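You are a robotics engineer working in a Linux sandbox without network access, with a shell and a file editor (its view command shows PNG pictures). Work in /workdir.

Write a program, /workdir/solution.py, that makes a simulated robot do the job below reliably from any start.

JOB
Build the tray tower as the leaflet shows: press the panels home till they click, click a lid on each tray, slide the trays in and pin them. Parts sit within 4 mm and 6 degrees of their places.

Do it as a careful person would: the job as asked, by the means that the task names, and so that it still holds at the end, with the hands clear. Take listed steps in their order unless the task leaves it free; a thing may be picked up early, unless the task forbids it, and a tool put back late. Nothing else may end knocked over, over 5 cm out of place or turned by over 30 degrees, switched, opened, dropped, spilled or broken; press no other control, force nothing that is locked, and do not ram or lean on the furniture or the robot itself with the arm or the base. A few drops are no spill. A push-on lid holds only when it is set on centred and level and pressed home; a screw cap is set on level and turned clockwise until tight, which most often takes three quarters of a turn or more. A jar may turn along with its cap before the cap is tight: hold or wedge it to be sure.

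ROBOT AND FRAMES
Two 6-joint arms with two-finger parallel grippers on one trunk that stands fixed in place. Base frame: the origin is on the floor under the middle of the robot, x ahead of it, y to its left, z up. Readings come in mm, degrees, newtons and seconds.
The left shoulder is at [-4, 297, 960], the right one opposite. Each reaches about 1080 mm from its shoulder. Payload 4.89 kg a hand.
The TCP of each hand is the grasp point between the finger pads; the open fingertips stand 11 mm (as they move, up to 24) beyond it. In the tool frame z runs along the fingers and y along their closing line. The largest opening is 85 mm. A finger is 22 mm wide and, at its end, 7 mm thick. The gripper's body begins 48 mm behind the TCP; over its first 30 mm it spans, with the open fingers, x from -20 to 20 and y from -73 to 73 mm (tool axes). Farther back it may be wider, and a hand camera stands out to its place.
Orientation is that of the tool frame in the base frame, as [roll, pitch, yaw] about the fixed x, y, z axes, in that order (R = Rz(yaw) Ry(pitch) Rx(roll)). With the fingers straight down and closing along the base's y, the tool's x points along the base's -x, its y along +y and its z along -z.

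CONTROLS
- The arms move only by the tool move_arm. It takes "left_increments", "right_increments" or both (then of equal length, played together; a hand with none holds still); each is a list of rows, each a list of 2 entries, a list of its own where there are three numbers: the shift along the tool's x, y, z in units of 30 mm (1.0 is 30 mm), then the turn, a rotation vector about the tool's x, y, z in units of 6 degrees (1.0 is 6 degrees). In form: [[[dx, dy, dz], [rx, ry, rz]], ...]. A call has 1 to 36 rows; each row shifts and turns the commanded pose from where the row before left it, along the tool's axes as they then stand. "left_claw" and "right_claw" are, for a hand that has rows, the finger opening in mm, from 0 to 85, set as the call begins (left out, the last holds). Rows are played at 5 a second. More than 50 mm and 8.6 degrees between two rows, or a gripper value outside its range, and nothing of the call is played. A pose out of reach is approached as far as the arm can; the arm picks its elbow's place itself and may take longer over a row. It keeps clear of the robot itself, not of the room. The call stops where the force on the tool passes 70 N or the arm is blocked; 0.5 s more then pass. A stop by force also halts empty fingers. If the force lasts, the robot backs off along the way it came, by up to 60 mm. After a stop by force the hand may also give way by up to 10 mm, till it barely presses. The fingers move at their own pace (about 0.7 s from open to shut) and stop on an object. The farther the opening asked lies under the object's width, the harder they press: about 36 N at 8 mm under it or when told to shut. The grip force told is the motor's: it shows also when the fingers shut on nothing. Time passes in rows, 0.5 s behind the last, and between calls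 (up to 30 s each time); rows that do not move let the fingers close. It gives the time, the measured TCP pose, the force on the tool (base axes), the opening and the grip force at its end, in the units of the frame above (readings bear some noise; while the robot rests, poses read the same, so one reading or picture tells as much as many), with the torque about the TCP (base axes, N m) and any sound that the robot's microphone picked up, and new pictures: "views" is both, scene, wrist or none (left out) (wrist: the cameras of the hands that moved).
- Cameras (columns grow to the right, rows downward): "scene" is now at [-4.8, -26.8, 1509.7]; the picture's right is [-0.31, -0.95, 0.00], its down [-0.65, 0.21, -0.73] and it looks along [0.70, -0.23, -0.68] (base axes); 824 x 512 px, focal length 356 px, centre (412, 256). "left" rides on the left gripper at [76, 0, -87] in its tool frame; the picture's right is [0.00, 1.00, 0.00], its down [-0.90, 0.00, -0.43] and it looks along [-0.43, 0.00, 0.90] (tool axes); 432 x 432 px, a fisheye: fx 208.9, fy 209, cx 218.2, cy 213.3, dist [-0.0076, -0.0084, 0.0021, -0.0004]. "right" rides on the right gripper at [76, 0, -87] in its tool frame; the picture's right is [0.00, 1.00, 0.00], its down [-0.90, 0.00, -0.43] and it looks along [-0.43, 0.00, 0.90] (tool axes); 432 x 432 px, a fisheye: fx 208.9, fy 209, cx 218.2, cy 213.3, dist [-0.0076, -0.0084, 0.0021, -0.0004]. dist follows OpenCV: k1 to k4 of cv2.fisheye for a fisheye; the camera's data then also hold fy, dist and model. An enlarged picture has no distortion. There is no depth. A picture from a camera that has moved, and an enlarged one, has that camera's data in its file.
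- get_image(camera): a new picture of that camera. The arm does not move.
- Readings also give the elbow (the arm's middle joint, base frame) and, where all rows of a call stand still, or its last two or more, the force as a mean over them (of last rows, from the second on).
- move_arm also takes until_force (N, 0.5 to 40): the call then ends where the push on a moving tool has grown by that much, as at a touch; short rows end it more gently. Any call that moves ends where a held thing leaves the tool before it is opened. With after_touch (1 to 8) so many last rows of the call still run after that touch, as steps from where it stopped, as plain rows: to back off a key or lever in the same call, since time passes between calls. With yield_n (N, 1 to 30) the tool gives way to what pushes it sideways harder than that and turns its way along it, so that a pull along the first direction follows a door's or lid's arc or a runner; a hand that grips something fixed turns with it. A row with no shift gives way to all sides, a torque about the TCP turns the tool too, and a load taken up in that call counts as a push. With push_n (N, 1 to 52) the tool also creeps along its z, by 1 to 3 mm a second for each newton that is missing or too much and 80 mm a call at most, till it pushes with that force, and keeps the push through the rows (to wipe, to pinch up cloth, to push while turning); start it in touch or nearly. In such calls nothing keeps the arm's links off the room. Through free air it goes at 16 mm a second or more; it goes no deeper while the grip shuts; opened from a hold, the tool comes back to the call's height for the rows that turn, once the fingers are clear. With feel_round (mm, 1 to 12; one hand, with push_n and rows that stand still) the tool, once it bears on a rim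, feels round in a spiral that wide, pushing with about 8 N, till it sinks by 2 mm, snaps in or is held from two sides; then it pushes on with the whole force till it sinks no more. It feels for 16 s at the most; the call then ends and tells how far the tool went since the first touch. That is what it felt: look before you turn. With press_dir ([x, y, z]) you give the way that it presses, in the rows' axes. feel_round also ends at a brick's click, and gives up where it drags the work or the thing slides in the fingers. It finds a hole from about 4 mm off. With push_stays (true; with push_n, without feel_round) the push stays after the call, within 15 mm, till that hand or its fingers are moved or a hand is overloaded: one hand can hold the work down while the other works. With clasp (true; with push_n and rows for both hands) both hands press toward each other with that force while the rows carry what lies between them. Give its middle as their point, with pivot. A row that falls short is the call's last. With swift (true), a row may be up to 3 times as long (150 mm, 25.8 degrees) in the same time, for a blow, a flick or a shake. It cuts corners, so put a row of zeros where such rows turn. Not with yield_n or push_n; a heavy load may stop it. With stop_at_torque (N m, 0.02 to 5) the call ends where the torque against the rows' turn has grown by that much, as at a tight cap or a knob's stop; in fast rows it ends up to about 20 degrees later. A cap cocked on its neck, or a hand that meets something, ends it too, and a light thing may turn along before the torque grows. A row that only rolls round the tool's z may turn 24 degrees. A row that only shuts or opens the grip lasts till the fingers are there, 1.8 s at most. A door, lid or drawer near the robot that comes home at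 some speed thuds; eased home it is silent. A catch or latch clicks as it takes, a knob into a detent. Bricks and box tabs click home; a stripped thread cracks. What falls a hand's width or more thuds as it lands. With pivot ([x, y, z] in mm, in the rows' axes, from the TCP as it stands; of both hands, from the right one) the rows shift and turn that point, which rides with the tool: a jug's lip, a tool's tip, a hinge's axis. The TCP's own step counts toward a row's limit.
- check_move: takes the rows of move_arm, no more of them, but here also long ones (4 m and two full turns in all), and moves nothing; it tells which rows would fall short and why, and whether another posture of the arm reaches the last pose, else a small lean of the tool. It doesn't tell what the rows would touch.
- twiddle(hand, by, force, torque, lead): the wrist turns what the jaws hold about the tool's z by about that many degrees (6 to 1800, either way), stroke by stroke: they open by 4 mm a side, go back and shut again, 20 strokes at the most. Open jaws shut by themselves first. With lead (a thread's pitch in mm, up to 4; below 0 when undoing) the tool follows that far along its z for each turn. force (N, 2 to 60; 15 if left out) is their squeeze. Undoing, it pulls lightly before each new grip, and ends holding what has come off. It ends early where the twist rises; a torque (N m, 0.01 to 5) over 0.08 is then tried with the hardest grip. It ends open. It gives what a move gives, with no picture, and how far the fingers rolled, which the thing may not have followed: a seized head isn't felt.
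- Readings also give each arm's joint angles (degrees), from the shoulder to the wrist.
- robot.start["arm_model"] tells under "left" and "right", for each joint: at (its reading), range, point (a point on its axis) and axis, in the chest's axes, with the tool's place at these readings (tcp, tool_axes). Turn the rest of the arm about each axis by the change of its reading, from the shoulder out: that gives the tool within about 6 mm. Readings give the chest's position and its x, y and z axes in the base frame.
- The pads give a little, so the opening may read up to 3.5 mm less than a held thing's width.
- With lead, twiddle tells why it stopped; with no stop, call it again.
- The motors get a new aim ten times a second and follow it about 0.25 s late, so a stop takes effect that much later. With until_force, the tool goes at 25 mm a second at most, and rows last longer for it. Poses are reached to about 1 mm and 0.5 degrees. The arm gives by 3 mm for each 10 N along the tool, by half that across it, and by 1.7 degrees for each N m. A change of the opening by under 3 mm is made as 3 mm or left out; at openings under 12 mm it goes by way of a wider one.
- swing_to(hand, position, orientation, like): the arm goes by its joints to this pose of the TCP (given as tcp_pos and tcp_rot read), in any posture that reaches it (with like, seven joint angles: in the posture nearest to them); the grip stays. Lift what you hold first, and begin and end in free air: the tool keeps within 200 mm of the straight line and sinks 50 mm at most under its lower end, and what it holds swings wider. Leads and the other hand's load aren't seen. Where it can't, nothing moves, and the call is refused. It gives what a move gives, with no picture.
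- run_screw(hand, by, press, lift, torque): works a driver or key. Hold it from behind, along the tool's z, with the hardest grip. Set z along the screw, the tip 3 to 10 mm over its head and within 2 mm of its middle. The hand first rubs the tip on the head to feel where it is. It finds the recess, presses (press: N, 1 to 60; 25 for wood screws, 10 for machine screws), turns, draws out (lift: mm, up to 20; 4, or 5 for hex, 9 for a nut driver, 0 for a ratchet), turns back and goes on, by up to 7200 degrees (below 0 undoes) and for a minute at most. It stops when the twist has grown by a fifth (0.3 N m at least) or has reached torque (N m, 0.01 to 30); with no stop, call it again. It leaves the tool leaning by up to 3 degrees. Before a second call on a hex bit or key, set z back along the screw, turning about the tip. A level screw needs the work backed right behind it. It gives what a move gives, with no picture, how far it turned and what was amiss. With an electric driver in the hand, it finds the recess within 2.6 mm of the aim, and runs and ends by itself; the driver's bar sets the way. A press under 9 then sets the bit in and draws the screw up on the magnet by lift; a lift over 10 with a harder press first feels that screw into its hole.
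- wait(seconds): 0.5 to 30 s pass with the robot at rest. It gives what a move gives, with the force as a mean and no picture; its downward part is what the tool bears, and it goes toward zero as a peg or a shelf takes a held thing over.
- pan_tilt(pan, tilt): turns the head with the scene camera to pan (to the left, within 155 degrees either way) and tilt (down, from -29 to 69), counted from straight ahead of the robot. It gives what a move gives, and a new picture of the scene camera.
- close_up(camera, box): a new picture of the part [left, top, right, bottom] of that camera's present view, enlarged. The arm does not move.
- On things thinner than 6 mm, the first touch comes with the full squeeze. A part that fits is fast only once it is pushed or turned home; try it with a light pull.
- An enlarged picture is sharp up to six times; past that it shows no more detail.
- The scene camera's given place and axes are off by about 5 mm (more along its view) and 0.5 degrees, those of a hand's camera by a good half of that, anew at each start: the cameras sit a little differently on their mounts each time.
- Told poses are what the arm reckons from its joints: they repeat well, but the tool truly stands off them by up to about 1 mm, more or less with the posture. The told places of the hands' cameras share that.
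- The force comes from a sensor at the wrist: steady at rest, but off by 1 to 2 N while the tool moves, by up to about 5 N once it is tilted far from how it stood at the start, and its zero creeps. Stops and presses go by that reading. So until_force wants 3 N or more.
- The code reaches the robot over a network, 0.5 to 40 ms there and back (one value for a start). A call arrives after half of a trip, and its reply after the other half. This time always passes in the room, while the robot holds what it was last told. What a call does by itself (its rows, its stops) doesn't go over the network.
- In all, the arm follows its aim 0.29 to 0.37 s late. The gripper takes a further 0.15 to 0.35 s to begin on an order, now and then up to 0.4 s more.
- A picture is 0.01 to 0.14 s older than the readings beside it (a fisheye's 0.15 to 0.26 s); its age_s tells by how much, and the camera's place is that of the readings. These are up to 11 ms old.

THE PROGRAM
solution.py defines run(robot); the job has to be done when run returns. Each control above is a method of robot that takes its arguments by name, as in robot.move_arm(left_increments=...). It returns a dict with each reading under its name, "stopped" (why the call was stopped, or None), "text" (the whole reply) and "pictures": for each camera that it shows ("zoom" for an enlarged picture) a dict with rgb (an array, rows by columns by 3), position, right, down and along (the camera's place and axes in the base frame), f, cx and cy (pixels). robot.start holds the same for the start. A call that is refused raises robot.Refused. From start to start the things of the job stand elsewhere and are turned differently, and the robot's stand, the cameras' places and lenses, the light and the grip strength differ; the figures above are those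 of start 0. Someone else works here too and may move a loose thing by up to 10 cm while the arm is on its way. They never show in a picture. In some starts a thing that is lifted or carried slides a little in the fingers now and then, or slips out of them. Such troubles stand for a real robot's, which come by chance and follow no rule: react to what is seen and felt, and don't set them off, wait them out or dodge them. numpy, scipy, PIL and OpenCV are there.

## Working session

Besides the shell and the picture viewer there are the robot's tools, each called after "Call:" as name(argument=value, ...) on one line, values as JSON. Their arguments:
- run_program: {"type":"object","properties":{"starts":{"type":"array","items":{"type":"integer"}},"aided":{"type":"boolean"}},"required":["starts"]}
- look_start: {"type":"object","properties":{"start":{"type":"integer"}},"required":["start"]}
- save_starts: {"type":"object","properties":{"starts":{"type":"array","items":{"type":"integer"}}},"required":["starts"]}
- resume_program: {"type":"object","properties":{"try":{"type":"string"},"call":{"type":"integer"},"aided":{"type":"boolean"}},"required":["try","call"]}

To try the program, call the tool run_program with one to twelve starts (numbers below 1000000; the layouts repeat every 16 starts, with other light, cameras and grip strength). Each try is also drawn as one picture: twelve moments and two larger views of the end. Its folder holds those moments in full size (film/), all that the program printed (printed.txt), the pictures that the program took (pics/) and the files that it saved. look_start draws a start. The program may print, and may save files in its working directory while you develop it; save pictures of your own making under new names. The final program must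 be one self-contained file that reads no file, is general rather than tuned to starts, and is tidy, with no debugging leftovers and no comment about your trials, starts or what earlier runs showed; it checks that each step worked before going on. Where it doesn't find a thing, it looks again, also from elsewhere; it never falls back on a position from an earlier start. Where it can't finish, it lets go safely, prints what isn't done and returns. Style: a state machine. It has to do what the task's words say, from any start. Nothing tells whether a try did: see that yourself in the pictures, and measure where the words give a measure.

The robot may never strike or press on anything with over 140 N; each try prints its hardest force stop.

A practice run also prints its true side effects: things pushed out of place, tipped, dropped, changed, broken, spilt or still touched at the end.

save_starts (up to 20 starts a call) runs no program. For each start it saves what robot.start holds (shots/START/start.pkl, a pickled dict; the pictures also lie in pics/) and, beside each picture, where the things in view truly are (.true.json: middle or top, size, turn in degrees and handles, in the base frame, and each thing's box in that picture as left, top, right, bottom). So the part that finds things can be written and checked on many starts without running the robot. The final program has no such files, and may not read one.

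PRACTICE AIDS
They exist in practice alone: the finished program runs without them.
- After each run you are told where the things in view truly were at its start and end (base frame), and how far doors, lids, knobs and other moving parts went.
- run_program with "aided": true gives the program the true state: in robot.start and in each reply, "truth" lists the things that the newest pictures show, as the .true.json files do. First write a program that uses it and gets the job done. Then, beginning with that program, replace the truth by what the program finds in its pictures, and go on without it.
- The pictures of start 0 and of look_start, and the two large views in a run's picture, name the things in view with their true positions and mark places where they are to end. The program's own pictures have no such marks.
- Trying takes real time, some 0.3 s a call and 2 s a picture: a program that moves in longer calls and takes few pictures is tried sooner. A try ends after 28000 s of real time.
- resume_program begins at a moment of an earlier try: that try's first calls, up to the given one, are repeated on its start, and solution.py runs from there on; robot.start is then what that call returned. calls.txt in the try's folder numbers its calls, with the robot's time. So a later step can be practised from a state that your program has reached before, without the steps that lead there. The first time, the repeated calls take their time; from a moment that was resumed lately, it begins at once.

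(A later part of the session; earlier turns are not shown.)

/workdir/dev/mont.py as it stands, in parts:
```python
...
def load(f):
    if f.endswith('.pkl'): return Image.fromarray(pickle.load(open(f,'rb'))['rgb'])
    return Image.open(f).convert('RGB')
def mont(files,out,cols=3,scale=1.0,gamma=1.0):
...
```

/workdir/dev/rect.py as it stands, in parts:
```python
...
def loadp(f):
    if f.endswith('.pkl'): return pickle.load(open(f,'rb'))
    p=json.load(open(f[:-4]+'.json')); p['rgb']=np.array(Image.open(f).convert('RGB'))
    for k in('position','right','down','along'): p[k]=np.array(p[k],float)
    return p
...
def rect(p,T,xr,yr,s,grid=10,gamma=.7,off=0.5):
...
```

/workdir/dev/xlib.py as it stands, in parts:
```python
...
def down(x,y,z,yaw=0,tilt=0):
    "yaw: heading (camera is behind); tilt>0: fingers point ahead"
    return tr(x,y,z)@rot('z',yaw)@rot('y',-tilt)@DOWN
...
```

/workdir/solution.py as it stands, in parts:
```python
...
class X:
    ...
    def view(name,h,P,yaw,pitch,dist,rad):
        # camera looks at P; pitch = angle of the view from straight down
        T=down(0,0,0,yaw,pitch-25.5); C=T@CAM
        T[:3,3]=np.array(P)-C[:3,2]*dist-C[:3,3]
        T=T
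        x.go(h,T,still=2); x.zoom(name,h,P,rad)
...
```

View /workdir/m0.png

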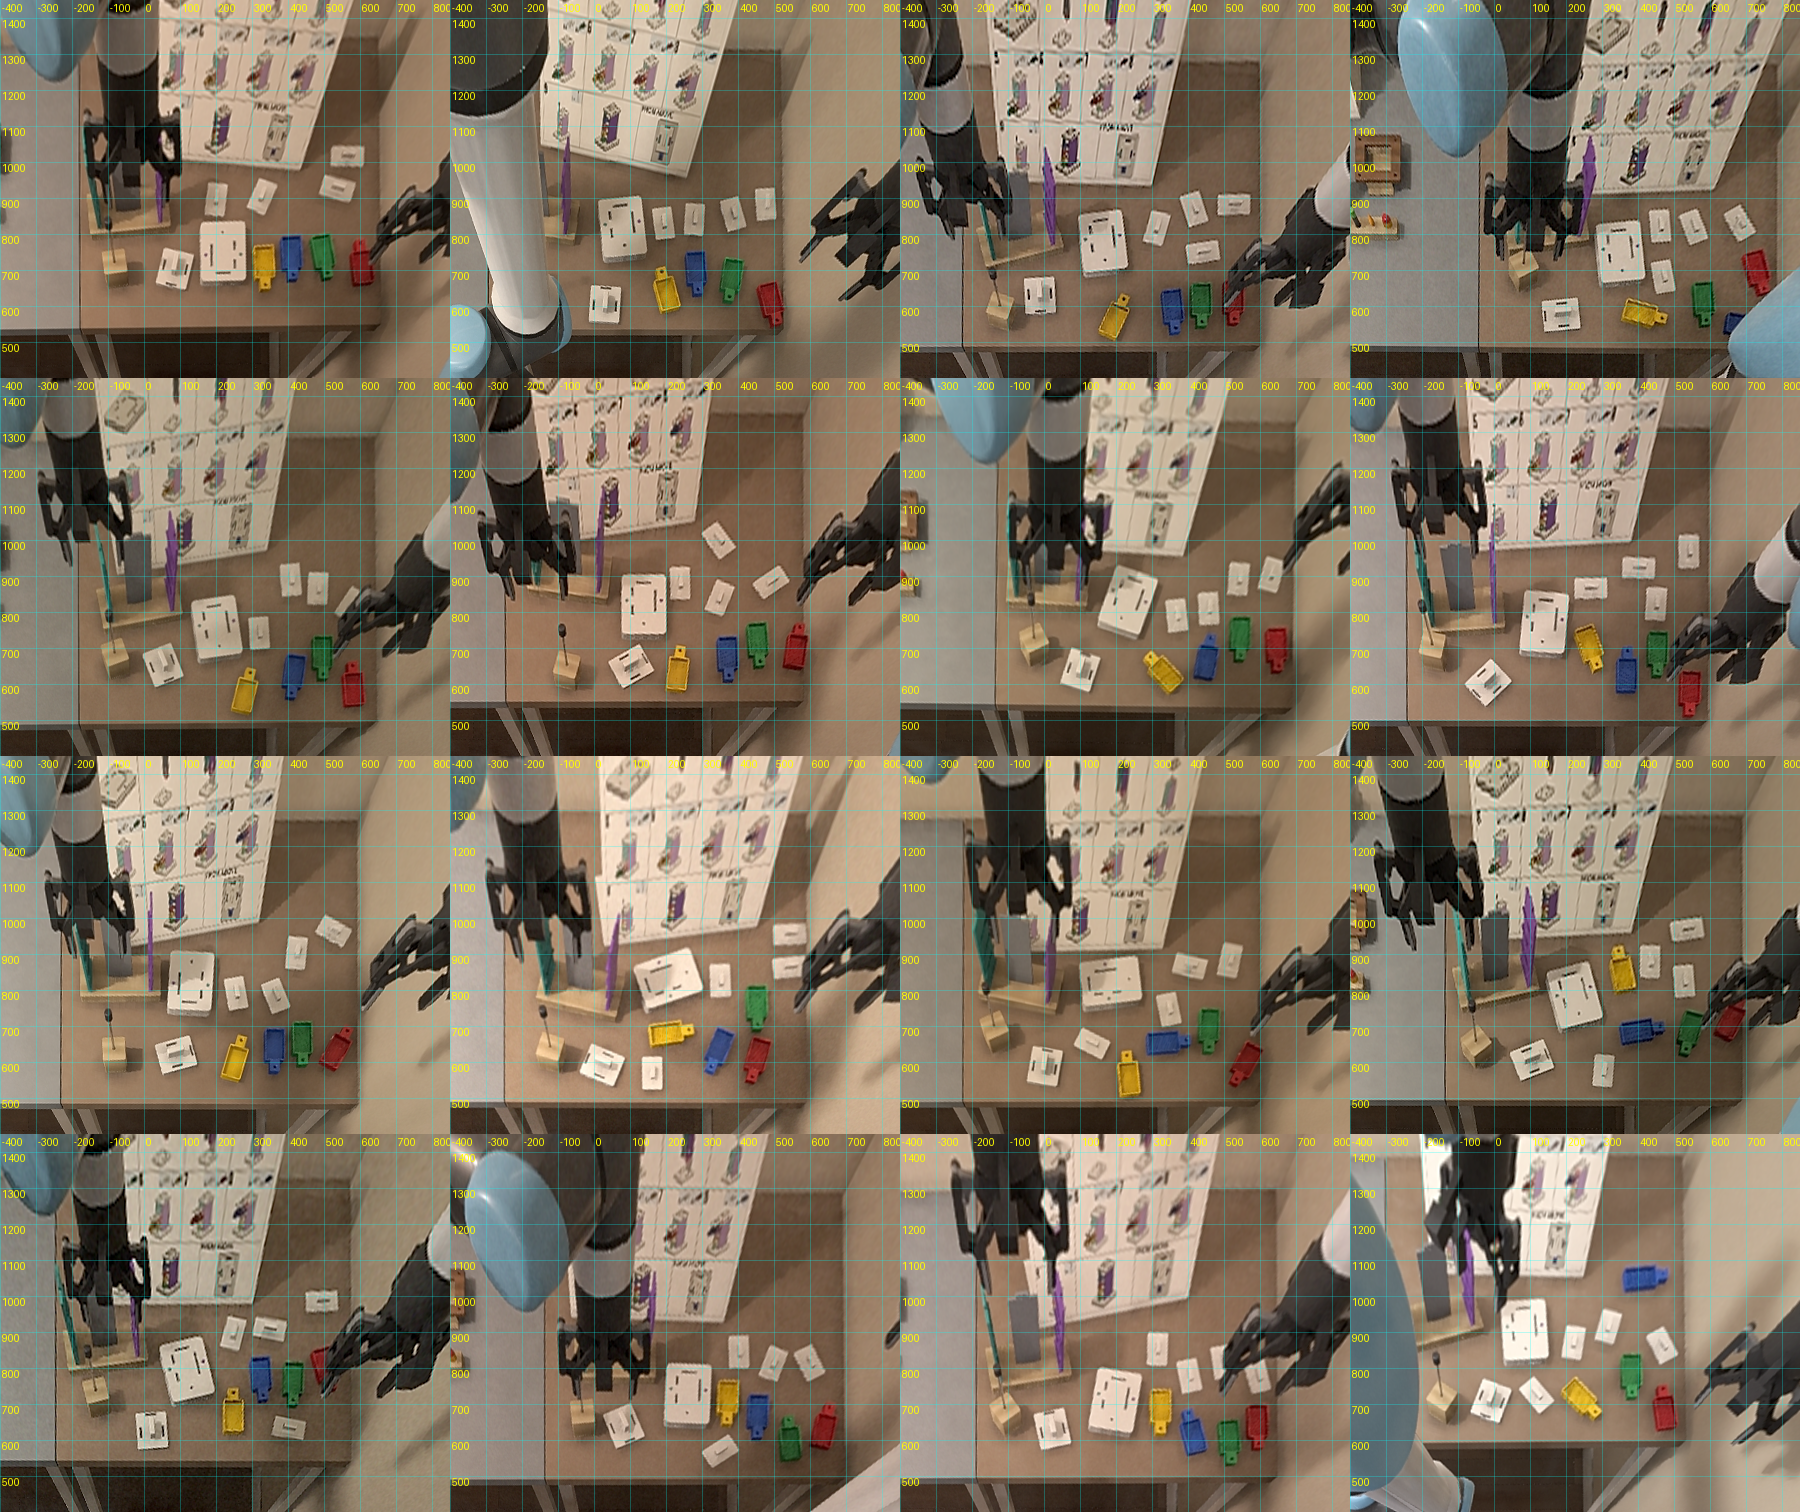

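```bash
mkdir -p /workdir/src; cd /workdir; cat > src/a_geometry.py <<'E'
"""Builds the tray tower: back, sides, top, four lidded trays and the locking pin.

Lengths are in mm, angles in degrees, forces in N. A pose is a 4 x 4 matrix.
"""
import itertools

import cv2
import numpy as np
from scipy.optimize import least_squares
from scipy.spatial.transform import Rotation

# ---------------------------------------------------------------- geometry

EYE = np.eye(4)
AXES = np.eye(3)


def pose(rotation=AXES, position=(0, 0, 0)):
    matrix = np.eye(4)
    matrix[:3, :3] = rotation
    matrix[:3, 3] = position
    return matrix


def shift(x=0.0, y=0.0, z=0.0):
    return pose(position=(x, y, z))


def turn(axis, degrees):
    c, s = np.cos(np.radians(degrees)), np.sin(np.radians(degrees))
    i, j = {"x": (1, 2), "y": (2, 0), "z": (0, 1)}[axis]
    matrix = np.eye(4)
    matrix[i, i] = matrix[j, j] = c
    matrix[j, i], matrix[i, j] = s, -s
    return matrix


def inv(matrix):
    return pose(matrix[:3, :3].T, -matrix[:3, :3].T @ matrix[:3, 3])


def apply(matrix, points):
    return np.asarray(points, float) @ matrix[:3, :3].T + matrix[:3, 3]


def from_twist(twist):
    """The pose for three shifts and a rotation vector."""
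    return pose(Rotation.from_rotvec(twist[3:], degrees=True).as_matrix(), twist[:3])


def to_twist(matrix):
    return np.r_[matrix[:3, 3], Rotation.from_matrix(matrix[:3, :3]).as_rotvec(degrees=True)]


def difference(a, b):
    """The distance and the angle between two poses."""
    twist = to_twist(inv(a) @ b)
    return np.linalg.norm(twist[:3]), np.linalg.norm(twist[3:])


def heading(matrix):
    return np.degrees(np.arctan2(matrix[1, 0], matrix[0, 0]))


def slant(matrix):
    """How far a part's z axis is from the vertical."""
    return np.degrees(np.arccos(np.clip(matrix[2, 2], -1, 1)))


def flat(x, y, z, yaw):
    return shift(x, y, z) @ turn("z", yaw)


def wrap(degrees):
    return (degrees + 180) % 360 - 180


def unit(vectors):
    vectors = np.asarray(vectors, float)
    return vectors / np.maximum(np.linalg.norm(vectors, axis=-1, keepdims=True), 1e-9)


def dot(a, b):
    return np.sum(a * b, axis=-1)


def pointing(yaw, lean=0.0):
    """A tool turned so that its camera trails the heading yaw and its fingers lean ahead."""
    return turn("z", yaw) @ turn("y", 180 - lean)


class Box:
    def __init__(self, xs, ys, zs, frame=EYE):
        limits = np.sort(np.array([xs, ys, zs], float), axis=1)
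        self.half = (limits[:, 1] - limits[:, 0]) / 2
        self.frame = frame @ pose(position=limits.mean(axis=1))

    def placed(self, frame, grow=0.0):
        return Box(*[(-h, h) for h in np.maximum(self.half + grow, 0.01)], frame @ self.frame)

    def local(self, points):
        return (points - self.frame[:3, 3]) @ self.frame[:3, :3]

    def distance(self, points):
        """From each point to the box; below zero inside it."""
        over = np.abs(self.local(points)) - self.half
        return np.linalg.norm(np.maximum(over, 0), axis=-1) + np.minimum(over.max(axis=-1), 0)

    def crossed(self, starts, ends):
        """Which of the straight lines run through the box."""
        a = self.local(starts)
        way = self.local(ends) - a
        way = np.where(np.abs(way) < 1e-9, 1e-9, way)
        low, high = (-self.half - a) / way, (self.half - a) / way
        enter, leave = np.minimum(low, high).max(axis=-1), np.maximum(low, high).min(axis=-1)
        return np.maximum(enter, 0) < np.minimum(leave, 1)

    def wire(self, spacing):
        """Points along the twelve edges."""
        ticks = [np.linspace(-1, 1, max(2, int(np.ceil(2 * h / spacing)) + 1)) for h in self.half]
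        grid = np.array(list(itertools.product(*ticks)))
        return apply(self.frame, grid[(np.abs(grid) == 1).sum(axis=1) >= 2] * self.half)
E
cat > src/b_parts.py <<'E'


# ---------------------------------------------------------------- the parts

UP = AXES[2]
TINTS = {  # weights on log RGB that tell a part from what lies round it
    "white": (0.0, 0.3, 0.7), "wood": (0.5, 0.6, -0.1), "black": (-0.4, -0.3, -0.3),
    "grey": (-2.0, 0.0, 2.0), "teal": (-1.0, 0.7, 0.3), "purple": (0.3, -1.2, 0.9),
    "green": (-0.8, 1.1, -0.3), "yellow": (0.5, 0.5, -1.0), "red": (1.0, -0.7, -0.3),
    "blue": (-0.8, 0.0, 0.8),
}


class Shape:
    """A part's solid boxes, and points on those of its edges that show in pictures."""

    def __init__(self):
        self.boxes = []
        self.rows = []

    def edge(self, start, end, face_a, face_b, tint, outline_only=False):
        start, end = np.array(start, float), np.array(end, float)
        count = max(2, int(np.linalg.norm(end - start) / 2.5))
        for share in (np.arange(count) + 0.5) / count:
            self.point(start + share * (end - start), end - start, face_a, face_b, tint, outline_only)

    def point(self, place, tangent, face_a, face_b, tint, outline_only=False):
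        self.rows.append(np.r_[place, unit(tangent), face_a, face_b, TINTS[tint], outline_only])

    def rectangle(self, xs, ys, z, tint, trim=0.7, face=UP, sense=1, outline_only=False):
        """The rim of a level face; sense -1 makes it the rim of a hole."""
        for side in (0, 1):
            out = (2 * side - 1) * sense
            self.edge((xs[side], ys[0] + trim, z), (xs[side], ys[1] - trim, z), face, (out, 0, 0), tint, outline_only)
            self.edge((xs[0] + trim, ys[side], z), (xs[1] - trim, ys[side], z), face, (0, out, 0), tint, outline_only)

    def block(self, xs, ys, zs, tint, radius=0.0, outline_only=False):
        """A solid box whose upright corners may be rounded."""
        self.boxes.append(Box(xs, ys, zs))
        self.rectangle(xs, ys, zs[1], tint, radius + 0.7, outline_only=outline_only)
        self.rectangle(xs, ys, zs[0], tint, radius + 0.7, face=-UP, outline_only=True)
        if not radius:
            for i, j in itertools.product((0, 1), repeat=2):
                self.edge((xs[i], ys[j], zs[0] + 0.7), (xs[i], ys[j], zs[1] - 0.7),
                          (2 * i - 1, 0, 0), (0, 2 * j - 1, 0), tint, outline_only)

    def circle(self, centre, radius, tint, sense=1, painted=False):
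        for angle in np.linspace(0, 2 * np.pi, 16, endpoint=False):
            out = np.array([np.cos(angle), np.sin(angle), 0])
            side = 0.01 * out - UP if painted else sense * out
            self.point(np.array(centre) + radius * out, np.cross(UP, out), UP, side, tint)

    def done(self):
        table = np.array(self.rows)
        self.points, self.tangents, self.face_a, self.face_b, self.tints = np.split(table[:, :15], 5, axis=1)
        self.outline_only = table[:, 15] > 0
        self.wire = np.vstack([box.wire(12) for box in self.boxes])
        self.centre = (self.wire.min(axis=0) + self.wire.max(axis=0)) / 2
        self.radius = np.linalg.norm(self.wire - self.centre, axis=1).max()
        return self


def around(middle, half):
    return middle - half, middle + half


BASE_HEIGHT = 18.0
PANEL_HEIGHT = 133.0     # between the shoulders
FOOT_TAB = 11.5
HEAD_TAB = 6.0
PANEL_X = 31.0
PIN_Y = -52.0
TRAY_HOLE_Y = -62.0
TRAY_HEIGHT = 14.0
LID_LIP = 2.5
LID_PLATE = 4.5
LID_HEIGHT = 14.5
TOP_PLATE = 6.0
TOP_HEIGHT = 28.0
RAILS = (3.0, 33.0, 63.0, 93.0)   # their upper faces, over the base
PIN_LENGTH = 140.0
PIN_HEAD = 16.0


def base_shape():
    """Origin under its middle; the trays enter from -y, the purple side stands at +x."""
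    shape = Shape()
    shape.block((-60, 60), (-80, 80), (0, BASE_HEIGHT), "white", radius=10)
    for xs, ys in ((around(0, 20.4), around(58, 3.4)), (around(PANEL_X, 3.4), around(10, 30.4)),
                   (around(-PANEL_X, 3.4), around(-15, 12.4)), (around(-PANEL_X, 3.4), around(35, 12.4))):
        shape.rectangle(xs, ys, BASE_HEIGHT - 0.8, "white", sense=-1)
    shape.circle((47, 10, BASE_HEIGHT), 5, "purple", painted=True)
    shape.circle((-47, 10, BASE_HEIGHT), 5, "teal", painted=True)
    return shape.done()


def panel_shape(half_width, tint, tabs, rail_side=0):
    """Origin in the middle of the lower shoulder; x runs through the panel."""
    shape = Shape()
    shape.block((-3, 3), (-half_width, half_width), (0, PANEL_HEIGHT), tint)
    shape.block((-3, 3), (-15, 15), (PANEL_HEIGHT, PANEL_HEIGHT + HEAD_TAB), tint)
    shape.boxes += [Box((-3, 3), ys, (-FOOT_TAB, 0)) for ys in tabs]
    for rail in RAILS if rail_side else ():
        shape.block(sorted((3 * rail_side, 8 * rail_side)), (-half_width, half_width), (rail - 3, rail), tint,
                    outline_only=True)
    return shape.done()


def top_shape():
    """Origin on its underside, midway between the side slots."""
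    shape = Shape()
    shape.block((-41.5, 41.5), (-45, 53.5), (0, TOP_PLATE), "white", radius=4)
    for xs, ys in ((around(0, 15.4), around(48, 3.4)), (around(PANEL_X, 3.4), around(0, 15.4)),
                   (around(-PANEL_X, 3.4), around(0, 15.4))):
        shape.rectangle(xs, ys, TOP_PLATE, "white", sense=-1)
    shape.boxes.append(Box((-7, 7), (-22, 22), (TOP_PLATE, TOP_HEIGHT)))
    return shape.done()


def tray_shape(tint):
    """Origin under the middle of its body; the handle points to -y."""
    shape = Shape()
    shape.block((-27, 27), (-44, 44), (0, TRAY_HEIGHT), tint, radius=4, outline_only=True)
    shape.block((-13, 13), (-74, -44), (0, TRAY_HEIGHT), tint, outline_only=True)
    return shape.done()


def lid_shape():
    """Origin under its middle."""
    shape = Shape()
    shape.block((-27, 27), (-44, 44), (LID_LIP, LID_PLATE), "white", radius=4, outline_only=True)
    shape.boxes += [Box((-24, 24), (-41, 41), (0, LID_LIP)), Box((-6, 6), (-18, 18), (LID_PLATE, LID_HEIGHT))]
    return shape.done()


def rack_shape():
    shape = Shape()
    shape.block((-110, 110), (-55, 55), (0, 18), "wood", radius=6)
    return shape.done()


def pin_block_shape():
    shape = Shape()
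    shape.block((-30, 30), (-30, 30), (0, 45), "wood", radius=5)
    return shape.done()


def pin_shape():
    """Origin at its tip."""
    shape = Shape()
    shape.boxes += [Box((-2, 2), (-2, 2), (0, PIN_LENGTH - PIN_HEAD)),
                    Box((-6.3, 6.3), (-6.3, 6.3), (PIN_LENGTH - PIN_HEAD, PIN_LENGTH))]
    shape.circle((0, 0, PIN_LENGTH - 1), 9, "black")
    return shape.done()


TRAYS = ("green", "yellow", "red", "blue")   # from the bottom up, as in the leaflet
PANELS = ("back", "purple", "teal")
SHAPES = {
    "base": base_shape(), "top": top_shape(), "lid": lid_shape(), "rack": rack_shape(),
    "block": pin_block_shape(), "pin": pin_shape(),
    "back": panel_shape(34, "grey", [(-20, 20)]),
    "purple": panel_shape(45, "purple", [(-30, 30)], rail_side=-1),
    "teal": panel_shape(45, "teal", [(-37, -13), (13, 37)], rail_side=1),
    **{colour: tray_shape(colour) for colour in TRAYS},
}
IN_RACK = {"back": flat(0, 0, 18.5, 90), "purple": flat(82.5, 0, 18.5, 0), "teal": flat(-82.5, 0, 18.5, 0)}
IN_TOWER = {
    "back": flat(0, 58, BASE_HEIGHT, 90),
    "purple": flat(PANEL_X, 10, BASE_HEIGHT, 0),
    "teal": flat(-PANEL_X, 10, BASE_HEIGHT, 0),
    "top": shift(0, 10, BASE_HEIGHT + PANEL_HEIGHT),
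    **{colour: shift(0, PIN_Y - TRAY_HOLE_Y, BASE_HEIGHT + rail) for colour, rail in zip(TRAYS, RAILS)},
}
E
cat > src/c_vision.py <<'E'


# ---------------------------------------------------------------- pictures and edge fitting

class Picture:
    """One picture with its camera, and the boxes and balls of the robot that block its view."""

    def __init__(self, data, correction=EYE, boxes=(), balls=None):
        self.rgb = np.asarray(data["rgb"], np.float32)
        axes = np.array([data["right"], data["down"], data["along"]], float).T
        self.told = pose(Rotation.from_matrix(axes).as_matrix(), data["position"])
        self.frame = self.told @ correction
        self.focal = np.array([data["f"], data.get("fy", data["f"])])
        self.middle = np.array([data["cx"], data["cy"]]) - 0.5
        self.bend = data["dist"] if data.get("model") == "fisheye" else None
        self.boxes = list(boxes)
        self.balls = np.zeros((0, 4)) if balls is None else balls

    @property
    def eye(self):
        return self.frame[:3, 3]

    def project(self, points):
        local = (np.asarray(points, float) - self.eye) @ self.frame[:3, :3]
        if self.bend is None:
            return self.middle + self.focal * local[..., :2] / np.maximum(local[..., 2:], 1e-3)
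        off = np.maximum(np.hypot(local[..., 0], local[..., 1]), 1e-9)
        angle = np.arctan2(off, local[..., 2])
        angle = angle * (1 + sum(k * angle ** (2 * i + 2) for i, k in enumerate(self.bend)))
        return self.middle + self.focal * local[..., :2] * (angle / off)[..., None]

    def inside(self, pixels, border=2):
        size = np.array(self.rgb.shape[1::-1])
        within = np.all((pixels >= border) & (pixels <= size - 1 - border), axis=-1)
        if self.bend is not None:
            within &= np.linalg.norm(pixels - self.middle, axis=-1) < 1.1 * self.focal[0]
        return within

    def hidden(self, points, boxes=()):
        covered = np.zeros(points.shape[:-1], bool)
        for box in itertools.chain(self.boxes, boxes):
            covered |= box.crossed(points, self.eye)
        ways = unit(points - self.eye)
        for ball in self.balls:
            to_ball = ball[:3] - self.eye
            along = ways @ to_ball
            covered |= (along > 0) & (to_ball @ to_ball - along ** 2 < ball[3] ** 2)
        return covered

    def sample(self, pixels):
        pixels = np.clip(pixels, -10, 5000).astype(np.float32)
        return cv2.remap(self.rgb, pixels[..., 0], pixels[..., 1], cv2.INTER_LINEAR, borderMode=cv2.BORDER_REPLICATE)

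    def scale(self, point):
        """Pixels per mm at a point."""
        across = unit(np.cross(point - self.eye, self.frame[:3, 1]))
        return np.linalg.norm(self.project(point + across) - self.project(point))


class Trace:
    """How strong an edge the picture shows across each visible edge point of a placed shape."""

    def __init__(self, shape, place, picture, blockers, reach, frame):
        points = apply(place, shape.points)
        to_eye = unit(picture.eye - points)
        face_a, face_b = shape.face_a @ place[:3, :3].T, shape.face_b @ place[:3, :3].T
        sees_a, sees_b = dot(face_a, to_eye) > 0, dot(face_b, to_eye) > 0
        pixels = picture.project(points)
        keep = np.where(shape.outline_only, sees_a ^ sees_b, sees_a | sees_b) & picture.inside(pixels, 4)
        across = unit(np.cross(shape.tangents @ place[:3, :3].T, to_eye))
        across *= np.sign(dot(across, face_a + face_b))[:, None]
        own = [box.placed(place) for box in shape.boxes]
        beside = points + 0.8 * across
        for box in own:
            keep &= ~box.crossed(points + 0.05 * across + 2 * to_eye, picture.eye)
            keep &= ~(shape.outline_only & box.crossed(beside - 300 * to_eye, beside + 300 * to_eye))
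        keep[keep] = ~picture.hidden(points[keep], blockers)
        self.index = np.flatnonzero(keep)
        self.reach = reach
        self.count = len(self.index)
        if not self.count:
            return
        points, pixels = points[keep], pixels[keep]
        along = unit(picture.project(points + shape.tangents[keep] @ place[:3, :3].T) - pixels)
        normal = along[:, ::-1] * (1, -1)
        inward = -np.sign(dot(picture.project(points + across[keep]) - pixels, normal))
        flat_mark = np.abs(dot(face_a, face_b))[keep] > 0.9
        inward[flat_mark] = -np.sign(dot(picture.project(points + 100 * (face_a + face_b)[keep]) - pixels, normal))[flat_mark]
        normal *= inward[:, None]
        self.pixels, self.normal = pixels, normal
        self.slopes = np.stack([dot(picture.project(apply(frame @ from_twist(0.01 * step) @ inv(frame), points))
                                    - pixels, normal) / 0.01 for step in np.eye(6)], axis=1)
        steps = np.arange(-reach - 2, reach + 3)
        line = pixels[:, None] + steps[None, :, None] * normal[:, None]
        colours = sum(picture.sample(line + side * along[:, None]) for side in (-1.5, -0.5, 0.5, 1.5)) / 4
        self.change = colours[:, 2:] - colours[:, :-2]
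        logs = np.log(colours + 10)
        log_change = logs[:, 2:] - logs[:, :-2]
        tinted = dot(log_change, shape.tints[keep][:, None])
        self.outline = (sees_a ^ sees_b)[keep]
        self.strength = np.where(self.outline[:, None], np.maximum(tinted, 0), np.abs(log_change.mean(axis=-1)))

    def votes(self, twists, slack):
        """The mean edge strength that each of the small moves would meet."""
        strength = np.minimum(self.strength / 0.35, 1).astype(np.float32)
        strength = cv2.GaussianBlur(cv2.dilate(strength, np.ones((1, 2 * slack + 1))), (0, 1), 0.5 * slack + 0.5)
        rows = np.arange(self.count)[::max(1, self.count // 150)]
        offsets = np.rint(twists @ self.slopes[rows].T).astype(int) + self.reach + 1
        return strength[rows, np.clip(offsets, 0, strength.shape[1] - 1)].mean(axis=1)

    def offsets(self):
        """For each point, the pixels to its edge and how clear that edge is."""
        inner = self.strength[:, 1:-1]
        peaks = (inner >= self.strength[:, :-2]) & (inner >= self.strength[:, 2:])
        steps = np.arange(-self.reach, self.reach + 1)
        best = np.argmax(inner * peaks / (1 + (steps / (0.7 * self.reach)) ** 2), axis=1)
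        rows = np.arange(self.count)
        clear = inner[rows, best] * peaks[rows, best]
        near = self.change[rows[:, None], best[:, None] + np.arange(3)]
        before, middle, after = dot(near, unit(near[:, 1])[:, None]).T
        fine = np.clip(0.5 * (after - before) / np.maximum(2 * middle - before - after, 1e-3), -1, 1)
        return steps[best] + fine, np.clip((clear - 0.04) / 0.1, 0, 1)


class Fit:
    """Moves a shape, or several joined ones, until its edges lie on those in the pictures.

    The moves are shifts along and turns about the axes of frame. play gives for each of the six how far
    it may be off; those with search set are tried over their whole play first.
    """

    def __init__(self, members, place, pictures, play, blockers=(), frame=None, search=True):
        self.members = members if isinstance(members, list) else [(members, EYE)]
        self.place = place
        self.pictures = pictures
        self.blockers = list(blockers)
        self.play = np.maximum(np.array(play, float), 1e-4)
        self.mount = inv(place) @ (place if frame is None else frame)
        self.quality, self.count, self.error = 0.0, 0, np.inf
        self.spread = np.full(6, np.inf)
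        if search:
            self.search()
        self.refine()

    def traces(self, reach):
        found = []
        for picture in self.pictures:
            for shape, offset in self.members:
                others = [box.placed(self.place @ there, 0.2) for other, there in self.members
                          if there is not offset for box in other.boxes]
                found.append(Trace(shape, self.place @ offset, picture, self.blockers + others, reach,
                                   self.place @ self.mount))
        return [trace for trace in found if trace.count]

    def move(self, twist):
        self.place = self.place @ self.mount @ from_twist(twist) @ inv(self.mount)

    def search(self):
        traces = self.traces(1)
        if not traces:
            return
        sweep = np.percentile(np.abs(np.vstack([trace.slopes for trace in traces])), 90, axis=0) * self.play
        wide = np.argsort(-sweep)[:3]
        step = max(1.5, sweep[wide].max() / 10)
        ticks = [np.linspace(-1, 1, 2 * int(sweep[i] / step) + 1) * self.play[i]
                 if i in wide and sweep[i] > step else [0.0] for i in range(6)]
        twists = np.stack(np.meshgrid(*ticks), axis=-1).reshape(-1, 6)
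        traces = self.traces(int(min(120, 1.5 * sweep[wide].max() + 4)))
        votes = sum(trace.count * trace.votes(twists, int(step / 2)) for trace in traces)
        votes *= 1 - 0.03 * np.sum((twists / self.play) ** 2, axis=1)
        self.move(twists[np.argmax(votes)])

    def refine(self):
        start = self.place
        for reach in (5, 3, 2, 2):
            traces = self.traces(reach)
            self.count = sum(trace.count for trace in traces)
            if self.count < 8:
                return
            offsets, clear = np.hstack([trace.offsets() for trace in traces])
            slopes = np.vstack([trace.slopes for trace in traces])
            moved = to_twist(inv(start @ self.mount) @ self.place @ self.mount)
            twist = np.zeros(6)
            for width in (1.0, 0.5, 0.3, 0.25, 0.25):
                weights = clear / (1 + ((offsets - slopes @ twist) / (width * reach)) ** 2) ** 2
                normal = slopes.T @ (slopes * weights[:, None]) + np.diag(self.play ** -2)
                twist = np.linalg.solve(normal, slopes.T @ (weights * offsets) - moved / self.play ** 2)
            self.move(twist)
        misses = offsets - slopes @ twist
        good = (np.abs(misses) < 1.2) & (clear > 0.5)
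        outline = np.hstack([trace.outline for trace in traces])
        self.quality = good[outline].mean() if outline.any() else 0.0
        self.error = np.sqrt(np.mean(misses[good] ** 2)) if good.any() else np.inf
        self.spread = np.sqrt(np.diag(np.linalg.inv(normal)))
E
cat > dev/show.py <<'E'
import numpy as np, cv2
from PIL import Image
def overlay(S,fit,pic=None,zoom=2,gamma=.7,crop=None):
    pic=pic or fit.pictures[0]
    im=(255*(pic.rgb/255)**gamma).astype('uint8'); im=cv2.resize(im,None,fx=zoom,fy=zoom,interpolation=cv2.INTER_CUBIC)
    keep=fit.pictures; fit.pictures=[pic]; allp=[]
    for t in fit.traces(2):
        o,c=t.offsets()
        for p,n,a,b,ol in zip(t.pixels,t.normal,o,c,t.outline):
            col=((0,255,0) if ol else (0,200,255)) if abs(a)<1.2 and b>.5 else (255,0,0)
            q=(p+.5)*zoom-.5; allp.append(q)
            cv2.circle(im,(int(q[0]*16),int(q[1]*16)),14,col,-1,cv2.LINE_AA,4)
    fit.pictures=keep
    if crop and allp:
        c=(np.min(allp,0)+np.max(allp,0))/2; x,y=[int(max(0,v-crop/2)) for v in c]; im=im[y:y+crop,x:x+crop]
    return Image.fromarray(np.ascontiguousarray(im))
E
cat > build.sh <<'E'
#!/bin/bash
# build.sh [extra files]: concatenates src/*.py (+ extras) into solution.py
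cd /workdir; cat src/*.py "$@" > solution.py; cat src/*.py > dev/S.py
E
chmod +x build.sh; ./build.sh
cat > t.py <<'E'
import sys,time; sys.path.insert(0,'dev')
from rect import loadp; from mont import mont; from show import overlay
from S import *; import S
np.set_printoptions(precision=2,suppress=True,linewidth=150)
R='runs/004_start2/'
ims=[];obs=[]
B=flat(773,-150,740,-83)
for i in range(4):
    p=Picture(loadp(R+f'z_base{i}.pkl')); t=time.time()
    f=Fit(SHAPES['base'],B,[p],(10,10,4,1,1,5))
    print(to_twist(inv(B)@f.place),f.quality,f.count,f.error,f.spread,time.time()-t)
    ims.append(overlay(S,f)); obs.append((p.told,inv(p.told)@f.place@shift(z=18)))
def res(x):
    E=from_twist(x[:6]); Bx=B@flat(x[6],x[7],x[8]+18,x[9])
    return np.r_[np.hstack([to_twist(inv(Bx)@A@E@C)/[.3,.3,.3,.1,.1,.1] for A,C in obs]),x[:6]/[3,3,3,.3,.3,.3],x[8]/1]
r=least_squares(res,np.zeros(10)); print(r.x); print(r.fun[:24].reshape(4,6)*[.3,.3,.3,.1,.1,.1])
mont(ims[:2],'m0.png',2)
E
python3 t.py
```

```text
[ 2.17 -0.2  -0.07 -0.16  0.09 -0.21] 1.0 348 0.3078360318095064 [0.05 0.05 0.13 0.21 0.26 0.06] 0.0466160774230957
[ 2.15 -0.55 -0.45  0.16 -0.23 -0.23] 1.0 387 0.29265298333774004 [0.05 0.09 0.14 0.1  0.22 0.07] 0.028208017349243164
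[ 1.79  1.08 -0.22  0.09 -0.33 -0.28] 1.0 403 0.32864868015986937 [0.08 0.06 0.16 0.15 0.13 0.06] 0.030891895294189453
[ 1.39 -1.62 -0.41  0.09 -0.19 -0.2 ] 1.0 403 0.2839299442306008 [0.08 0.07 0.18 0.16 0.14 0.06] 0.10425639152526855
[ 1.7  -0.03  0.52 -0.01 -0.14  0.3   0.56 -0.12 -0.65 -0.53]
[[ 0.04  0.14  0.08 -0.15  0.06 -0.01]
 [-0.08 -0.06 -0.12  0.17 -0.06  0.02]
 [-0.01 -0.02  0.08 -0.03 -0.25 -0.05]
 [ 0.04 -0.06 -0.11  0.2  -0.1   0.04]]
```

View /workdir/m0.png

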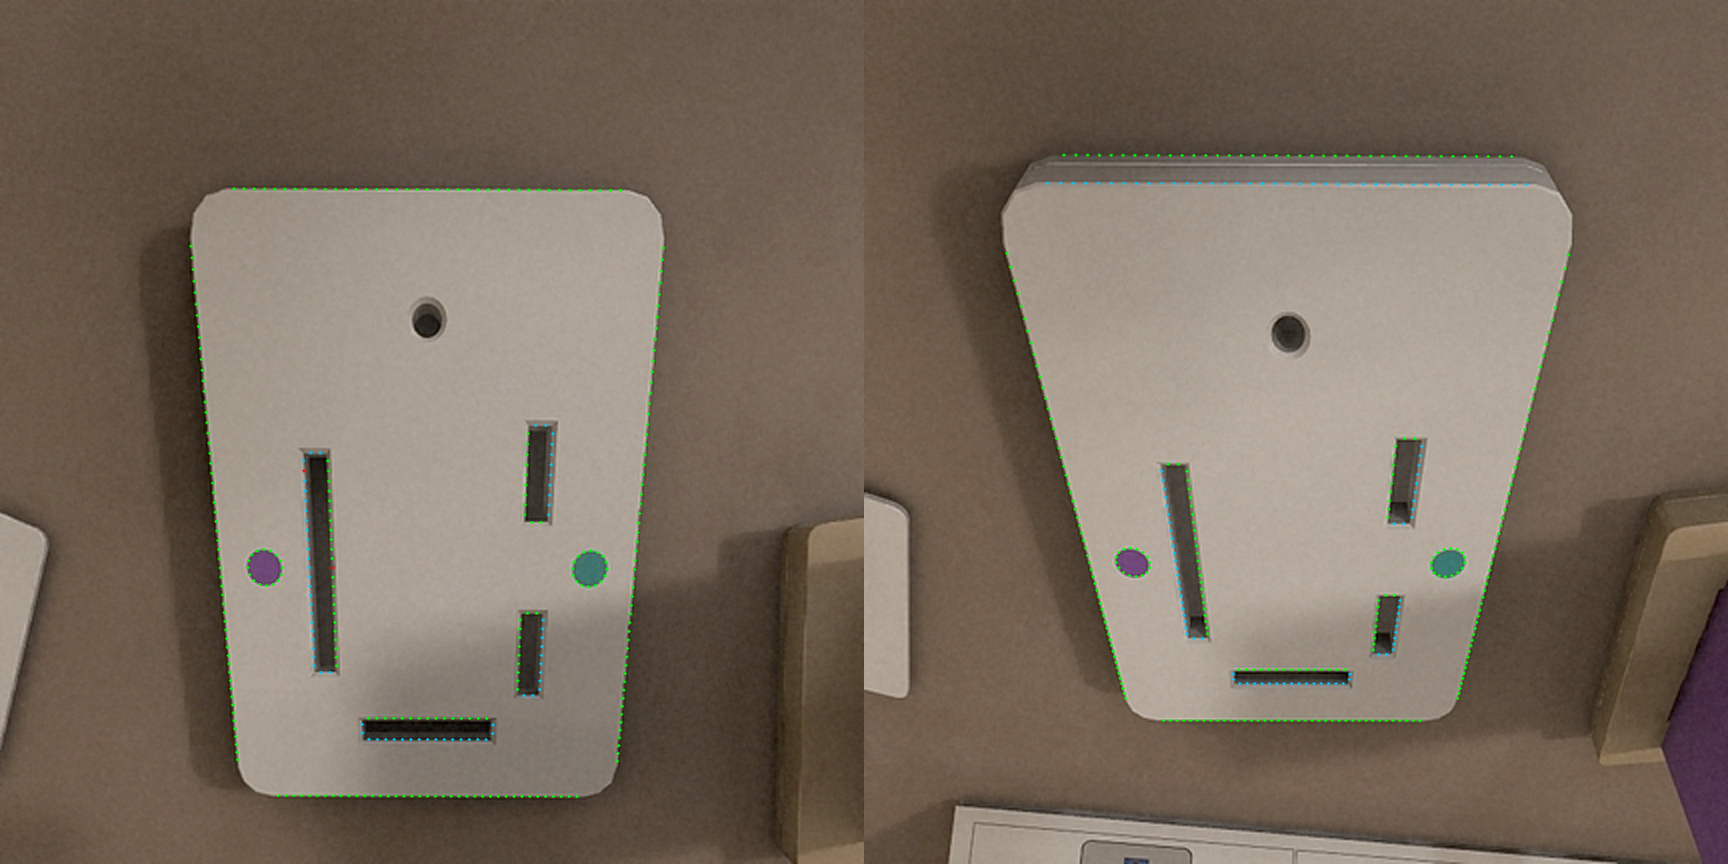

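```bash
cd /workdir; cat > src/d_arm.py <<'E'


# ---------------------------------------------------------------- the shape of the robot

HANDS = ("left", "right")
CAMERA = shift(76.4, 0, -86.4) @ turn("y", -25.5) @ turn("z", 90)
OPEN = 85.0


def fingertip(gap):
    """How far the fingertips stand beyond the TCP at this opening."""
    return 11 + 0.95 * (np.sqrt(57.15 ** 2 - (gap / 2 - 5) ** 2) - 43.1)


def gripper_boxes(gap):
    """The gripper in the tool frame; the first two boxes are the finger pads."""
    tip, half = fingertip(gap), gap / 2
    pads, rest = [], []
    for side in (1, -1):
        pads.append(Box((-11, 11), (side * half, side * (half + 7.5)), (tip - 38, tip)))
        rest.append(Box((-8, 8), (side * (half + 7), side * (half + 14)), (tip - 41, tip - 6)))
        rest.append(Box((-14, 14), (side * (half + 2), side * (half + 33)), (tip - 56, tip - 40)))
        for near, far in (((half + 8, tip - 47), (13, -80)), ((half + 26, tip - 50), (half / 3 + 50, tip - 101))):
            dy, dz = side * (far[0] - near[0]), far[1] - near[1]
            link = shift(0, side * near[0], near[1]) @ turn("x", np.degrees(np.arctan2(dz, dy)))
            rest.append(Box((-19, 19), (-5, np.hypot(dy, dz) + 5), (-7, 7), link))
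    rest += [Box((-15, 15), (-27, 27), (-70, -48)), Box((-18, 18), (-41, 41), (-100, -66)),
             Box((-37, 37), (-26, 26), (-150, -99)), Box((-26, 26), (-37, 37), (-150, -99)),
             Box((-56, -32), (-17, 17), (-127, -83))]
    camera = Box((-14, 14), (-13, 13), (-29, -1), CAMERA)
    return pads + rest + [camera]


def ball_chain(start, end, radius, count):
    share = np.linspace(0, 1, count)[:, None]
    centres = start[..., None, :] * (1 - share) + end[..., None, :] * share
    return np.concatenate([centres, np.full(centres.shape[:-1] + (1,), float(radius))], axis=-1)


class Arm:
    """Closed-form kinematics of one arm in its elbow-up posture. The left arm is worked out in a mirror."""

    def __init__(self, model, chest):
        points, axes = np.array(model["point"]), np.array(model["axis"])
        self.mirror = np.array([1, -np.sign(points[0, 1]), 1])
        self.foot = (points[0] + chest) * self.mirror
        across = axes[1]
        level = points - np.outer(points @ across, across)
        self.upper = np.linalg.norm(level[3] - level[1])
        self.fore = np.linalg.norm(level[4] - level[3])
        self.offsets = np.abs((points[[1, 4, 5]] - points[0]) @ across)
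        self.wrist = abs((points[6] - points[5]) @ axes[5])
        self.hand = abs((np.array(model["tcp"]) - points[5]) @ axes[6])
        self.limits = np.array(model["range"])[[0, 1, 3, 4, 5, 6]]

    def solve(self, tools):
        """For tool poses: the joint angles, the reach to spare, and balls (x, y, z, radius) that fill the links."""
        x_axis, z_axis, tcp = (tools[..., :3, i] * self.mirror for i in (0, 2, 3))
        centre = tcp - self.hand * z_axis
        span = centre - self.foot
        flat_span = np.maximum(np.hypot(span[..., 0], span[..., 1]), self.offsets[2] + 1)
        pan = np.arctan2(span[..., 1], span[..., 0]) - np.arcsin(self.offsets[2] / flat_span)
        ahead = np.stack([np.cos(pan), np.sin(pan), 0 * pan], axis=-1)
        inward = np.cross(UP, ahead)
        link = unit(np.cross(z_axis, inward))
        wrist = centre - self.wrist * link - self.offsets[2] * inward
        out, up = dot(wrist - self.foot, ahead), (wrist - self.foot)[..., 2]
        length = np.hypot(out, up)
        bend = np.arccos(np.clip((length ** 2 - self.upper ** 2 - self.fore ** 2) / (2 * self.upper * self.fore), -1, 1))
        lift = np.arctan2(out, up) - np.arctan2(self.fore * np.sin(bend), self.upper + self.fore * np.cos(bend))
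        pitch = lift + bend + np.arctan2(link[..., 2], dot(link, ahead))
        swing = np.arccos(np.clip(dot(z_axis, inward), -1, 1))
        roll = np.arctan2(dot(np.cross(-link, x_axis), z_axis), dot(-link, x_axis))
        joints = np.degrees(np.stack([pan, lift, bend, pitch, swing, roll], axis=-1))
        elbow = self.foot + self.upper * (np.sin(lift)[..., None] * ahead + np.cos(lift)[..., None] * UP)
        shoulder_in, fore_in, wrist_in = (offset * inward for offset in self.offsets)
        balls = np.concatenate([
            ball_chain(self.foot + shoulder_in, elbow + shoulder_in, 58, 8),
            ball_chain(elbow + 25 * inward, elbow + 145 * inward, 62, 3),
            ball_chain(elbow + fore_in, wrist + fore_in, 43, 10),
            ball_chain(wrist - 13 * inward, wrist + wrist_in, 45, 5),
            ball_chain(wrist + wrist_in - 15 * link, centre, 44, 4),
            ball_chain(centre - 20 * z_axis, centre + 80 * z_axis, 43, 5)], axis=-2)
        balls[..., :3] *= self.mirror
        return joints, self.upper + self.fore - length, balls
E
./build.sh; cat > t.py <<'E'
import sys,time,pickle; sys.path.insert(0,'dev')
from S import *; import S
from xlib import tcp, down
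np.set_printoptions(precision=1,suppress=True,linewidth=150)
for s in (1,2):
    d=pickle.load(open(f'shots/{s}/start.pkl','rb'))
    for h in HANDS:
        a=Arm(d['arm_model'][h],np.array(d['chest position'])); print(vars(a)['offsets'],a.upper,a.fore,a.wrist,a.hand,a.solve(tcp(d,h))[0],d[h+'_joint angles'])
for p,e in(((578.6,-349.1,869.7),(12,-.2,16.6)),((818.9,-309.7,866.6),(4.1,-.2,6.1))):
    T=down(*p,76,34.5)@from_twist(np.r_[0,0,0,e]); q,sp,b=a.solve(T); print(q,sp,(b[:,1]-b[:,3]))
print([fingertip(g) for g in(0,6,12,26,54,85)])
E
python3 t.py
```

```text
[138.   7. 134.] 424.99344880009534 392.02444712196416 100.08707000000001 242.05790000000002 [-72.6  -5.1 115.9 110.8  90.1 -72.6] [-72.6, -5.1, 0.0, 115.9, 110.8, 90.1, -72.7]
[138.    6.9 134. ] 425.0504943189946 391.9804786115211 100.01733999999998 242.05321999999998 [30.8 23.9 72.7 96.4 90.  30.8] [30.8, 23.9, 0.0, 72.7, 96.5, 90.0, 30.8]
[138.   7. 134.] 425.0307629900826 392.01440018031917 99.99344999999995 242.05525 [ 17.2  11.1  99.3 110.3  90.   17.2] [17.1, 11.1, 0.0, 99.3, 110.3, 90.0, 17.1]
[138.    7.  134.1] 425.02941906977617 391.9879810382398 99.93618 242.02542 [-16.  -20.5 127.1 106.7  90.  -15.9] [-16.0, -20.5, 0.0, 127.1, 106.6, 89.9, -15.9]
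[-23.2  12.9 131.8 152.9  56.1 -76.3] 481.96357926767126 [-351.  -356.3 -361.7 -367.  -372.4 -377.7 -383.1 -388.4 -496.3 -441.2 -386.  -493.9 -503.8 -513.7 -523.6 -533.5 -543.4 -553.3 -563.1 -573.  -582.9
 -603.3 -569.5 -535.7 -501.9 -468.1 -461.3 -476.2 -491.1 -506.  -514.4 -502.7 -491.  -479.4 -467.7]
[-12.4  40.8  84.6 131.5  55.8 -79.1] 212.29458701036447 [-343.1 -351.6 -360.  -368.5 -377.  -385.5 -394.  -402.5 -516.9 -458.3 -399.7 -515.5 -523.1 -530.7 -538.3 -545.9 -553.5 -561.1 -568.7 -576.3 -583.9
 -605.5 -569.6 -533.7 -497.8 -461.8 -457.6 -465.8 -474.  -482.1 -491.7 -478.5 -465.2 -451.9 -438.7]
[np.float64(24.13931432726128), np.float64(24.314243970497778), np.float64(24.339187902648035), np.float64(23.812934821289403), np.float64(20.16353775805077), np.float64(11.024927157001391)]
```

```bash
cd /workdir; cat > src/e_survey.py <<'E'


# ---------------------------------------------------------------- finding things

TABLE_HEIGHT = 740.0
TABLE_SIZE = (790.0, 820.0)   # front to back, wall to left edge


class Plan:
    """A picture redrawn as a level plane seen from above: rows run along the frame's x, columns along its y."""

    def __init__(self, picture, frame, xs, ys, step, blockers=()):
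        self.frame, self.step = frame @ shift(xs[0], ys[0]), step
        grid = np.stack(np.meshgrid(np.arange(0, xs[1] - xs[0], step), np.arange(0, ys[1] - ys[0], step), [0.0],
                                    indexing="ij"), axis=-1)[:, :, 0]
        points = apply(self.frame, grid)
        pixels = picture.project(points)
        self.logs = np.log(picture.sample(pixels) + 10)
        hidden = picture.hidden(points[::3, ::3], blockers).repeat(3, 0).repeat(3, 1)[:len(grid), :grid.shape[1]]
        self.seen = picture.inside(pixels) & ~hidden

    def place(self, row, column, yaw):
        return self.frame @ flat(row * self.step, column * self.step, 0, yaw)


def find_table(pictures, facing):
    """The table's frame: origin at its front corner by the wall, x to the back, y to the left."""
    step = 5.0
    depth, width = (int(size / step) for size in TABLE_SIZE)
    plans = [Plan(picture, flat(0, 0, TABLE_HEIGHT, facing), (-400, 1900), (-1150, 1150), step) for picture in pictures]
    middle = (plans[0].seen.shape[1] / 2, plans[0].seen.shape[0] / 2)

    def attempt(yaw):
        warp = cv2.getRotationMatrix2D(middle, -yaw, 1)
        sides = []
        for axis, length in ((0, width), (1, depth)):
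            clear = 0
            for plan in plans:
                logs = cv2.warpAffine(plan.logs, warp, plan.seen.shape[::-1])
                seen = cv2.warpAffine(plan.seen.astype(np.float32), warp, plan.seen.shape[::-1]) > 0.99
                change = np.roll(logs, -1, axis) - np.roll(logs, 1, axis)
                change = np.clip(change, -0.25, 0.25) * (np.roll(seen, -1, axis) & np.roll(seen, 1, axis))[..., None]
                mean = cv2.blur(change, (length, 1) if axis == 0 else (1, length), anchor=(0, 0), borderType=cv2.BORDER_CONSTANT)
                clear = clear + np.stack([mean.mean(axis=-1), 2 * (mean[..., 2] - mean[..., 0])])
            sides.append(np.sqrt(np.abs(clear)) * np.sign(clear))
        across, along = sides
        score = (across[0, :-depth, :-width] + np.abs(across[0, depth:, :-width]) / 2
                 - along[0, :-depth, :-width] + along[1, :-depth, width:])
        row, column = np.unravel_index(np.argmax(score), score.shape)
        x, y = cv2.invertAffineTransform(warp) @ (column, row, 1)
        return score[row, column], yaw, plans[0].place(y, x, yaw)

    _, rough, _ = max((attempt(yaw) for yaw in np.arange(-44, 45, 2.0)), key=lambda found: found[0])
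    score, _, frame = max((attempt(rough + yaw) for yaw in np.arange(-1, 1.1, 0.5)), key=lambda found: found[0])
    return frame, score
E
./build.sh; cat > dev/util.py <<'E'
import sys,time,pickle,json,glob; sys.path.insert(0,'/workdir/dev')
from S import *; import S
from xlib import tcp, down
from rect import loadp, rect; from mont import mont; from show import overlay
from PIL import Image, ImageDraw
np.set_printoptions(precision=2,suppress=True,linewidth=170)
def start(s): return pickle.load(open(f'/workdir/shots/{s}/start.pkl','rb'))
def truth(s):
    T={}
    for c in ['scene','left','right']:
        for t in json.load(open(f'/workdir/shots/{s}/pics/000_{c}.true.json'))['things']: T[(t['name'],tuple(t['centre']))]=t
    return list(T.values())
E
cat > t.py <<'E'
from dev.util import *
ims=[];out={}
for s in range(16):
    d=start(s); arms={h:Arm(d['arm_model'][h],np.array(d['chest position'])) for h in HANDS}
    balls=np.vstack([arms[h].solve(tcp(d,h))[2] for h in HANDS]); boxes=[b.placed(tcp(d,h),4) for h in HANDS for b in gripper_boxes(85)]
    t=time.time()
    F,sc=find_table([Picture(d['pictures']['scene'],boxes=boxes,balls=balls)],d['head pan, tilt'][0]+15)
    F2,sc2=find_table([Picture(d['pictures'][c],boxes=boxes,balls=balls if c=='scene' else None) for c in ('scene','right','left')],d['head pan, tilt'][0]+15)
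    print(s,F[:3,3],round(heading(F),1),round(sc,2),F2[:3,3],round(heading(F2),1),round(sc2,2),round(time.time()-t,1)); out[s]=F
    ims.append(rect(d['pictures']['scene'],F@turn('z',-90),(-900,80),(-80,860),.3,200))
pickle.dump(out,open('dev/tables.pkl','wb'))
mont(ims,'m0.png',6)
E
python3 t.py
```

```text
0 [ 540.4  -640.32  740.  ] -0.8 1.12 [ 540.4  -640.32  740.  ] -0.8 1.12 4.9
1 [748.41   9.45 740.  ] 45.1 1.05 [748.41   9.45 740.  ] 45.1 1.05 4.8
2 [ 489.14 -595.95  740.  ] -0.1 1.3 [ 489.14 -595.95  740.  ] -0.1 1.3 4.6
3 [ 480.51 -775.31  740.  ] -0.6 1.3 [ 480.51 -775.31  740.  ] -0.6 1.3 4.6
4 [ 493.25 -640.52  740.  ] 0.3 1.45 [ 493.25 -640.52  740.  ] 0.3 1.45 4.7
5 [ 561.15 -583.94  740.  ] 0.7 1.16 [ 561.15 -583.94  740.  ] 0.7 1.16 4.6
6 [ 538.58 -685.9   740.  ] -0.5 1.45 [ 538.58 -685.9   740.  ] -0.5 1.45 4.3
7 [ 495.46 -586.19  740.  ] -0.8 1.07 [ 495.46 -586.19  740.  ] -0.8 1.07 4.3
8 [ 480.64 -588.74  740.  ] -0.4 1.47 [ 480.64 -588.74  740.  ] -0.4 1.47 4.2
9 [ 165.56 -568.41  740.  ] -0.1 1.13 [ 165.56 -568.41  740.  ] -0.1 1.13 4.7
10 [ 488.03 -591.96  740.  ] -0.5 1.47 [ 488.03 -591.96  740.  ] -0.5 1.47 4.9
11 [ 492.9 -680.2  740. ] -0.6 1.49 [ 492.9 -680.2  740. ] -0.6 1.49 4.6
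12 [ 540.98 -573.86  740.  ] 0.2 1.52 [ 540.98 -573.86  740.  ] 0.2 1.52 4.7
13 [ 493.43 -691.47  740.  ] 0.1 1.29 [ 493.43 -691.47  740.  ] 0.1 1.29 4.9
14 [ 488.79 -628.54  740.  ] -0.9 1.11 [ 488.79 -628.54  740.  ] -0.9 1.11 5.0
15 [802.95  50.4  740.  ] 45.9 1.33 [802.95  50.4  740.  ] 45.9 1.33 4.7
```

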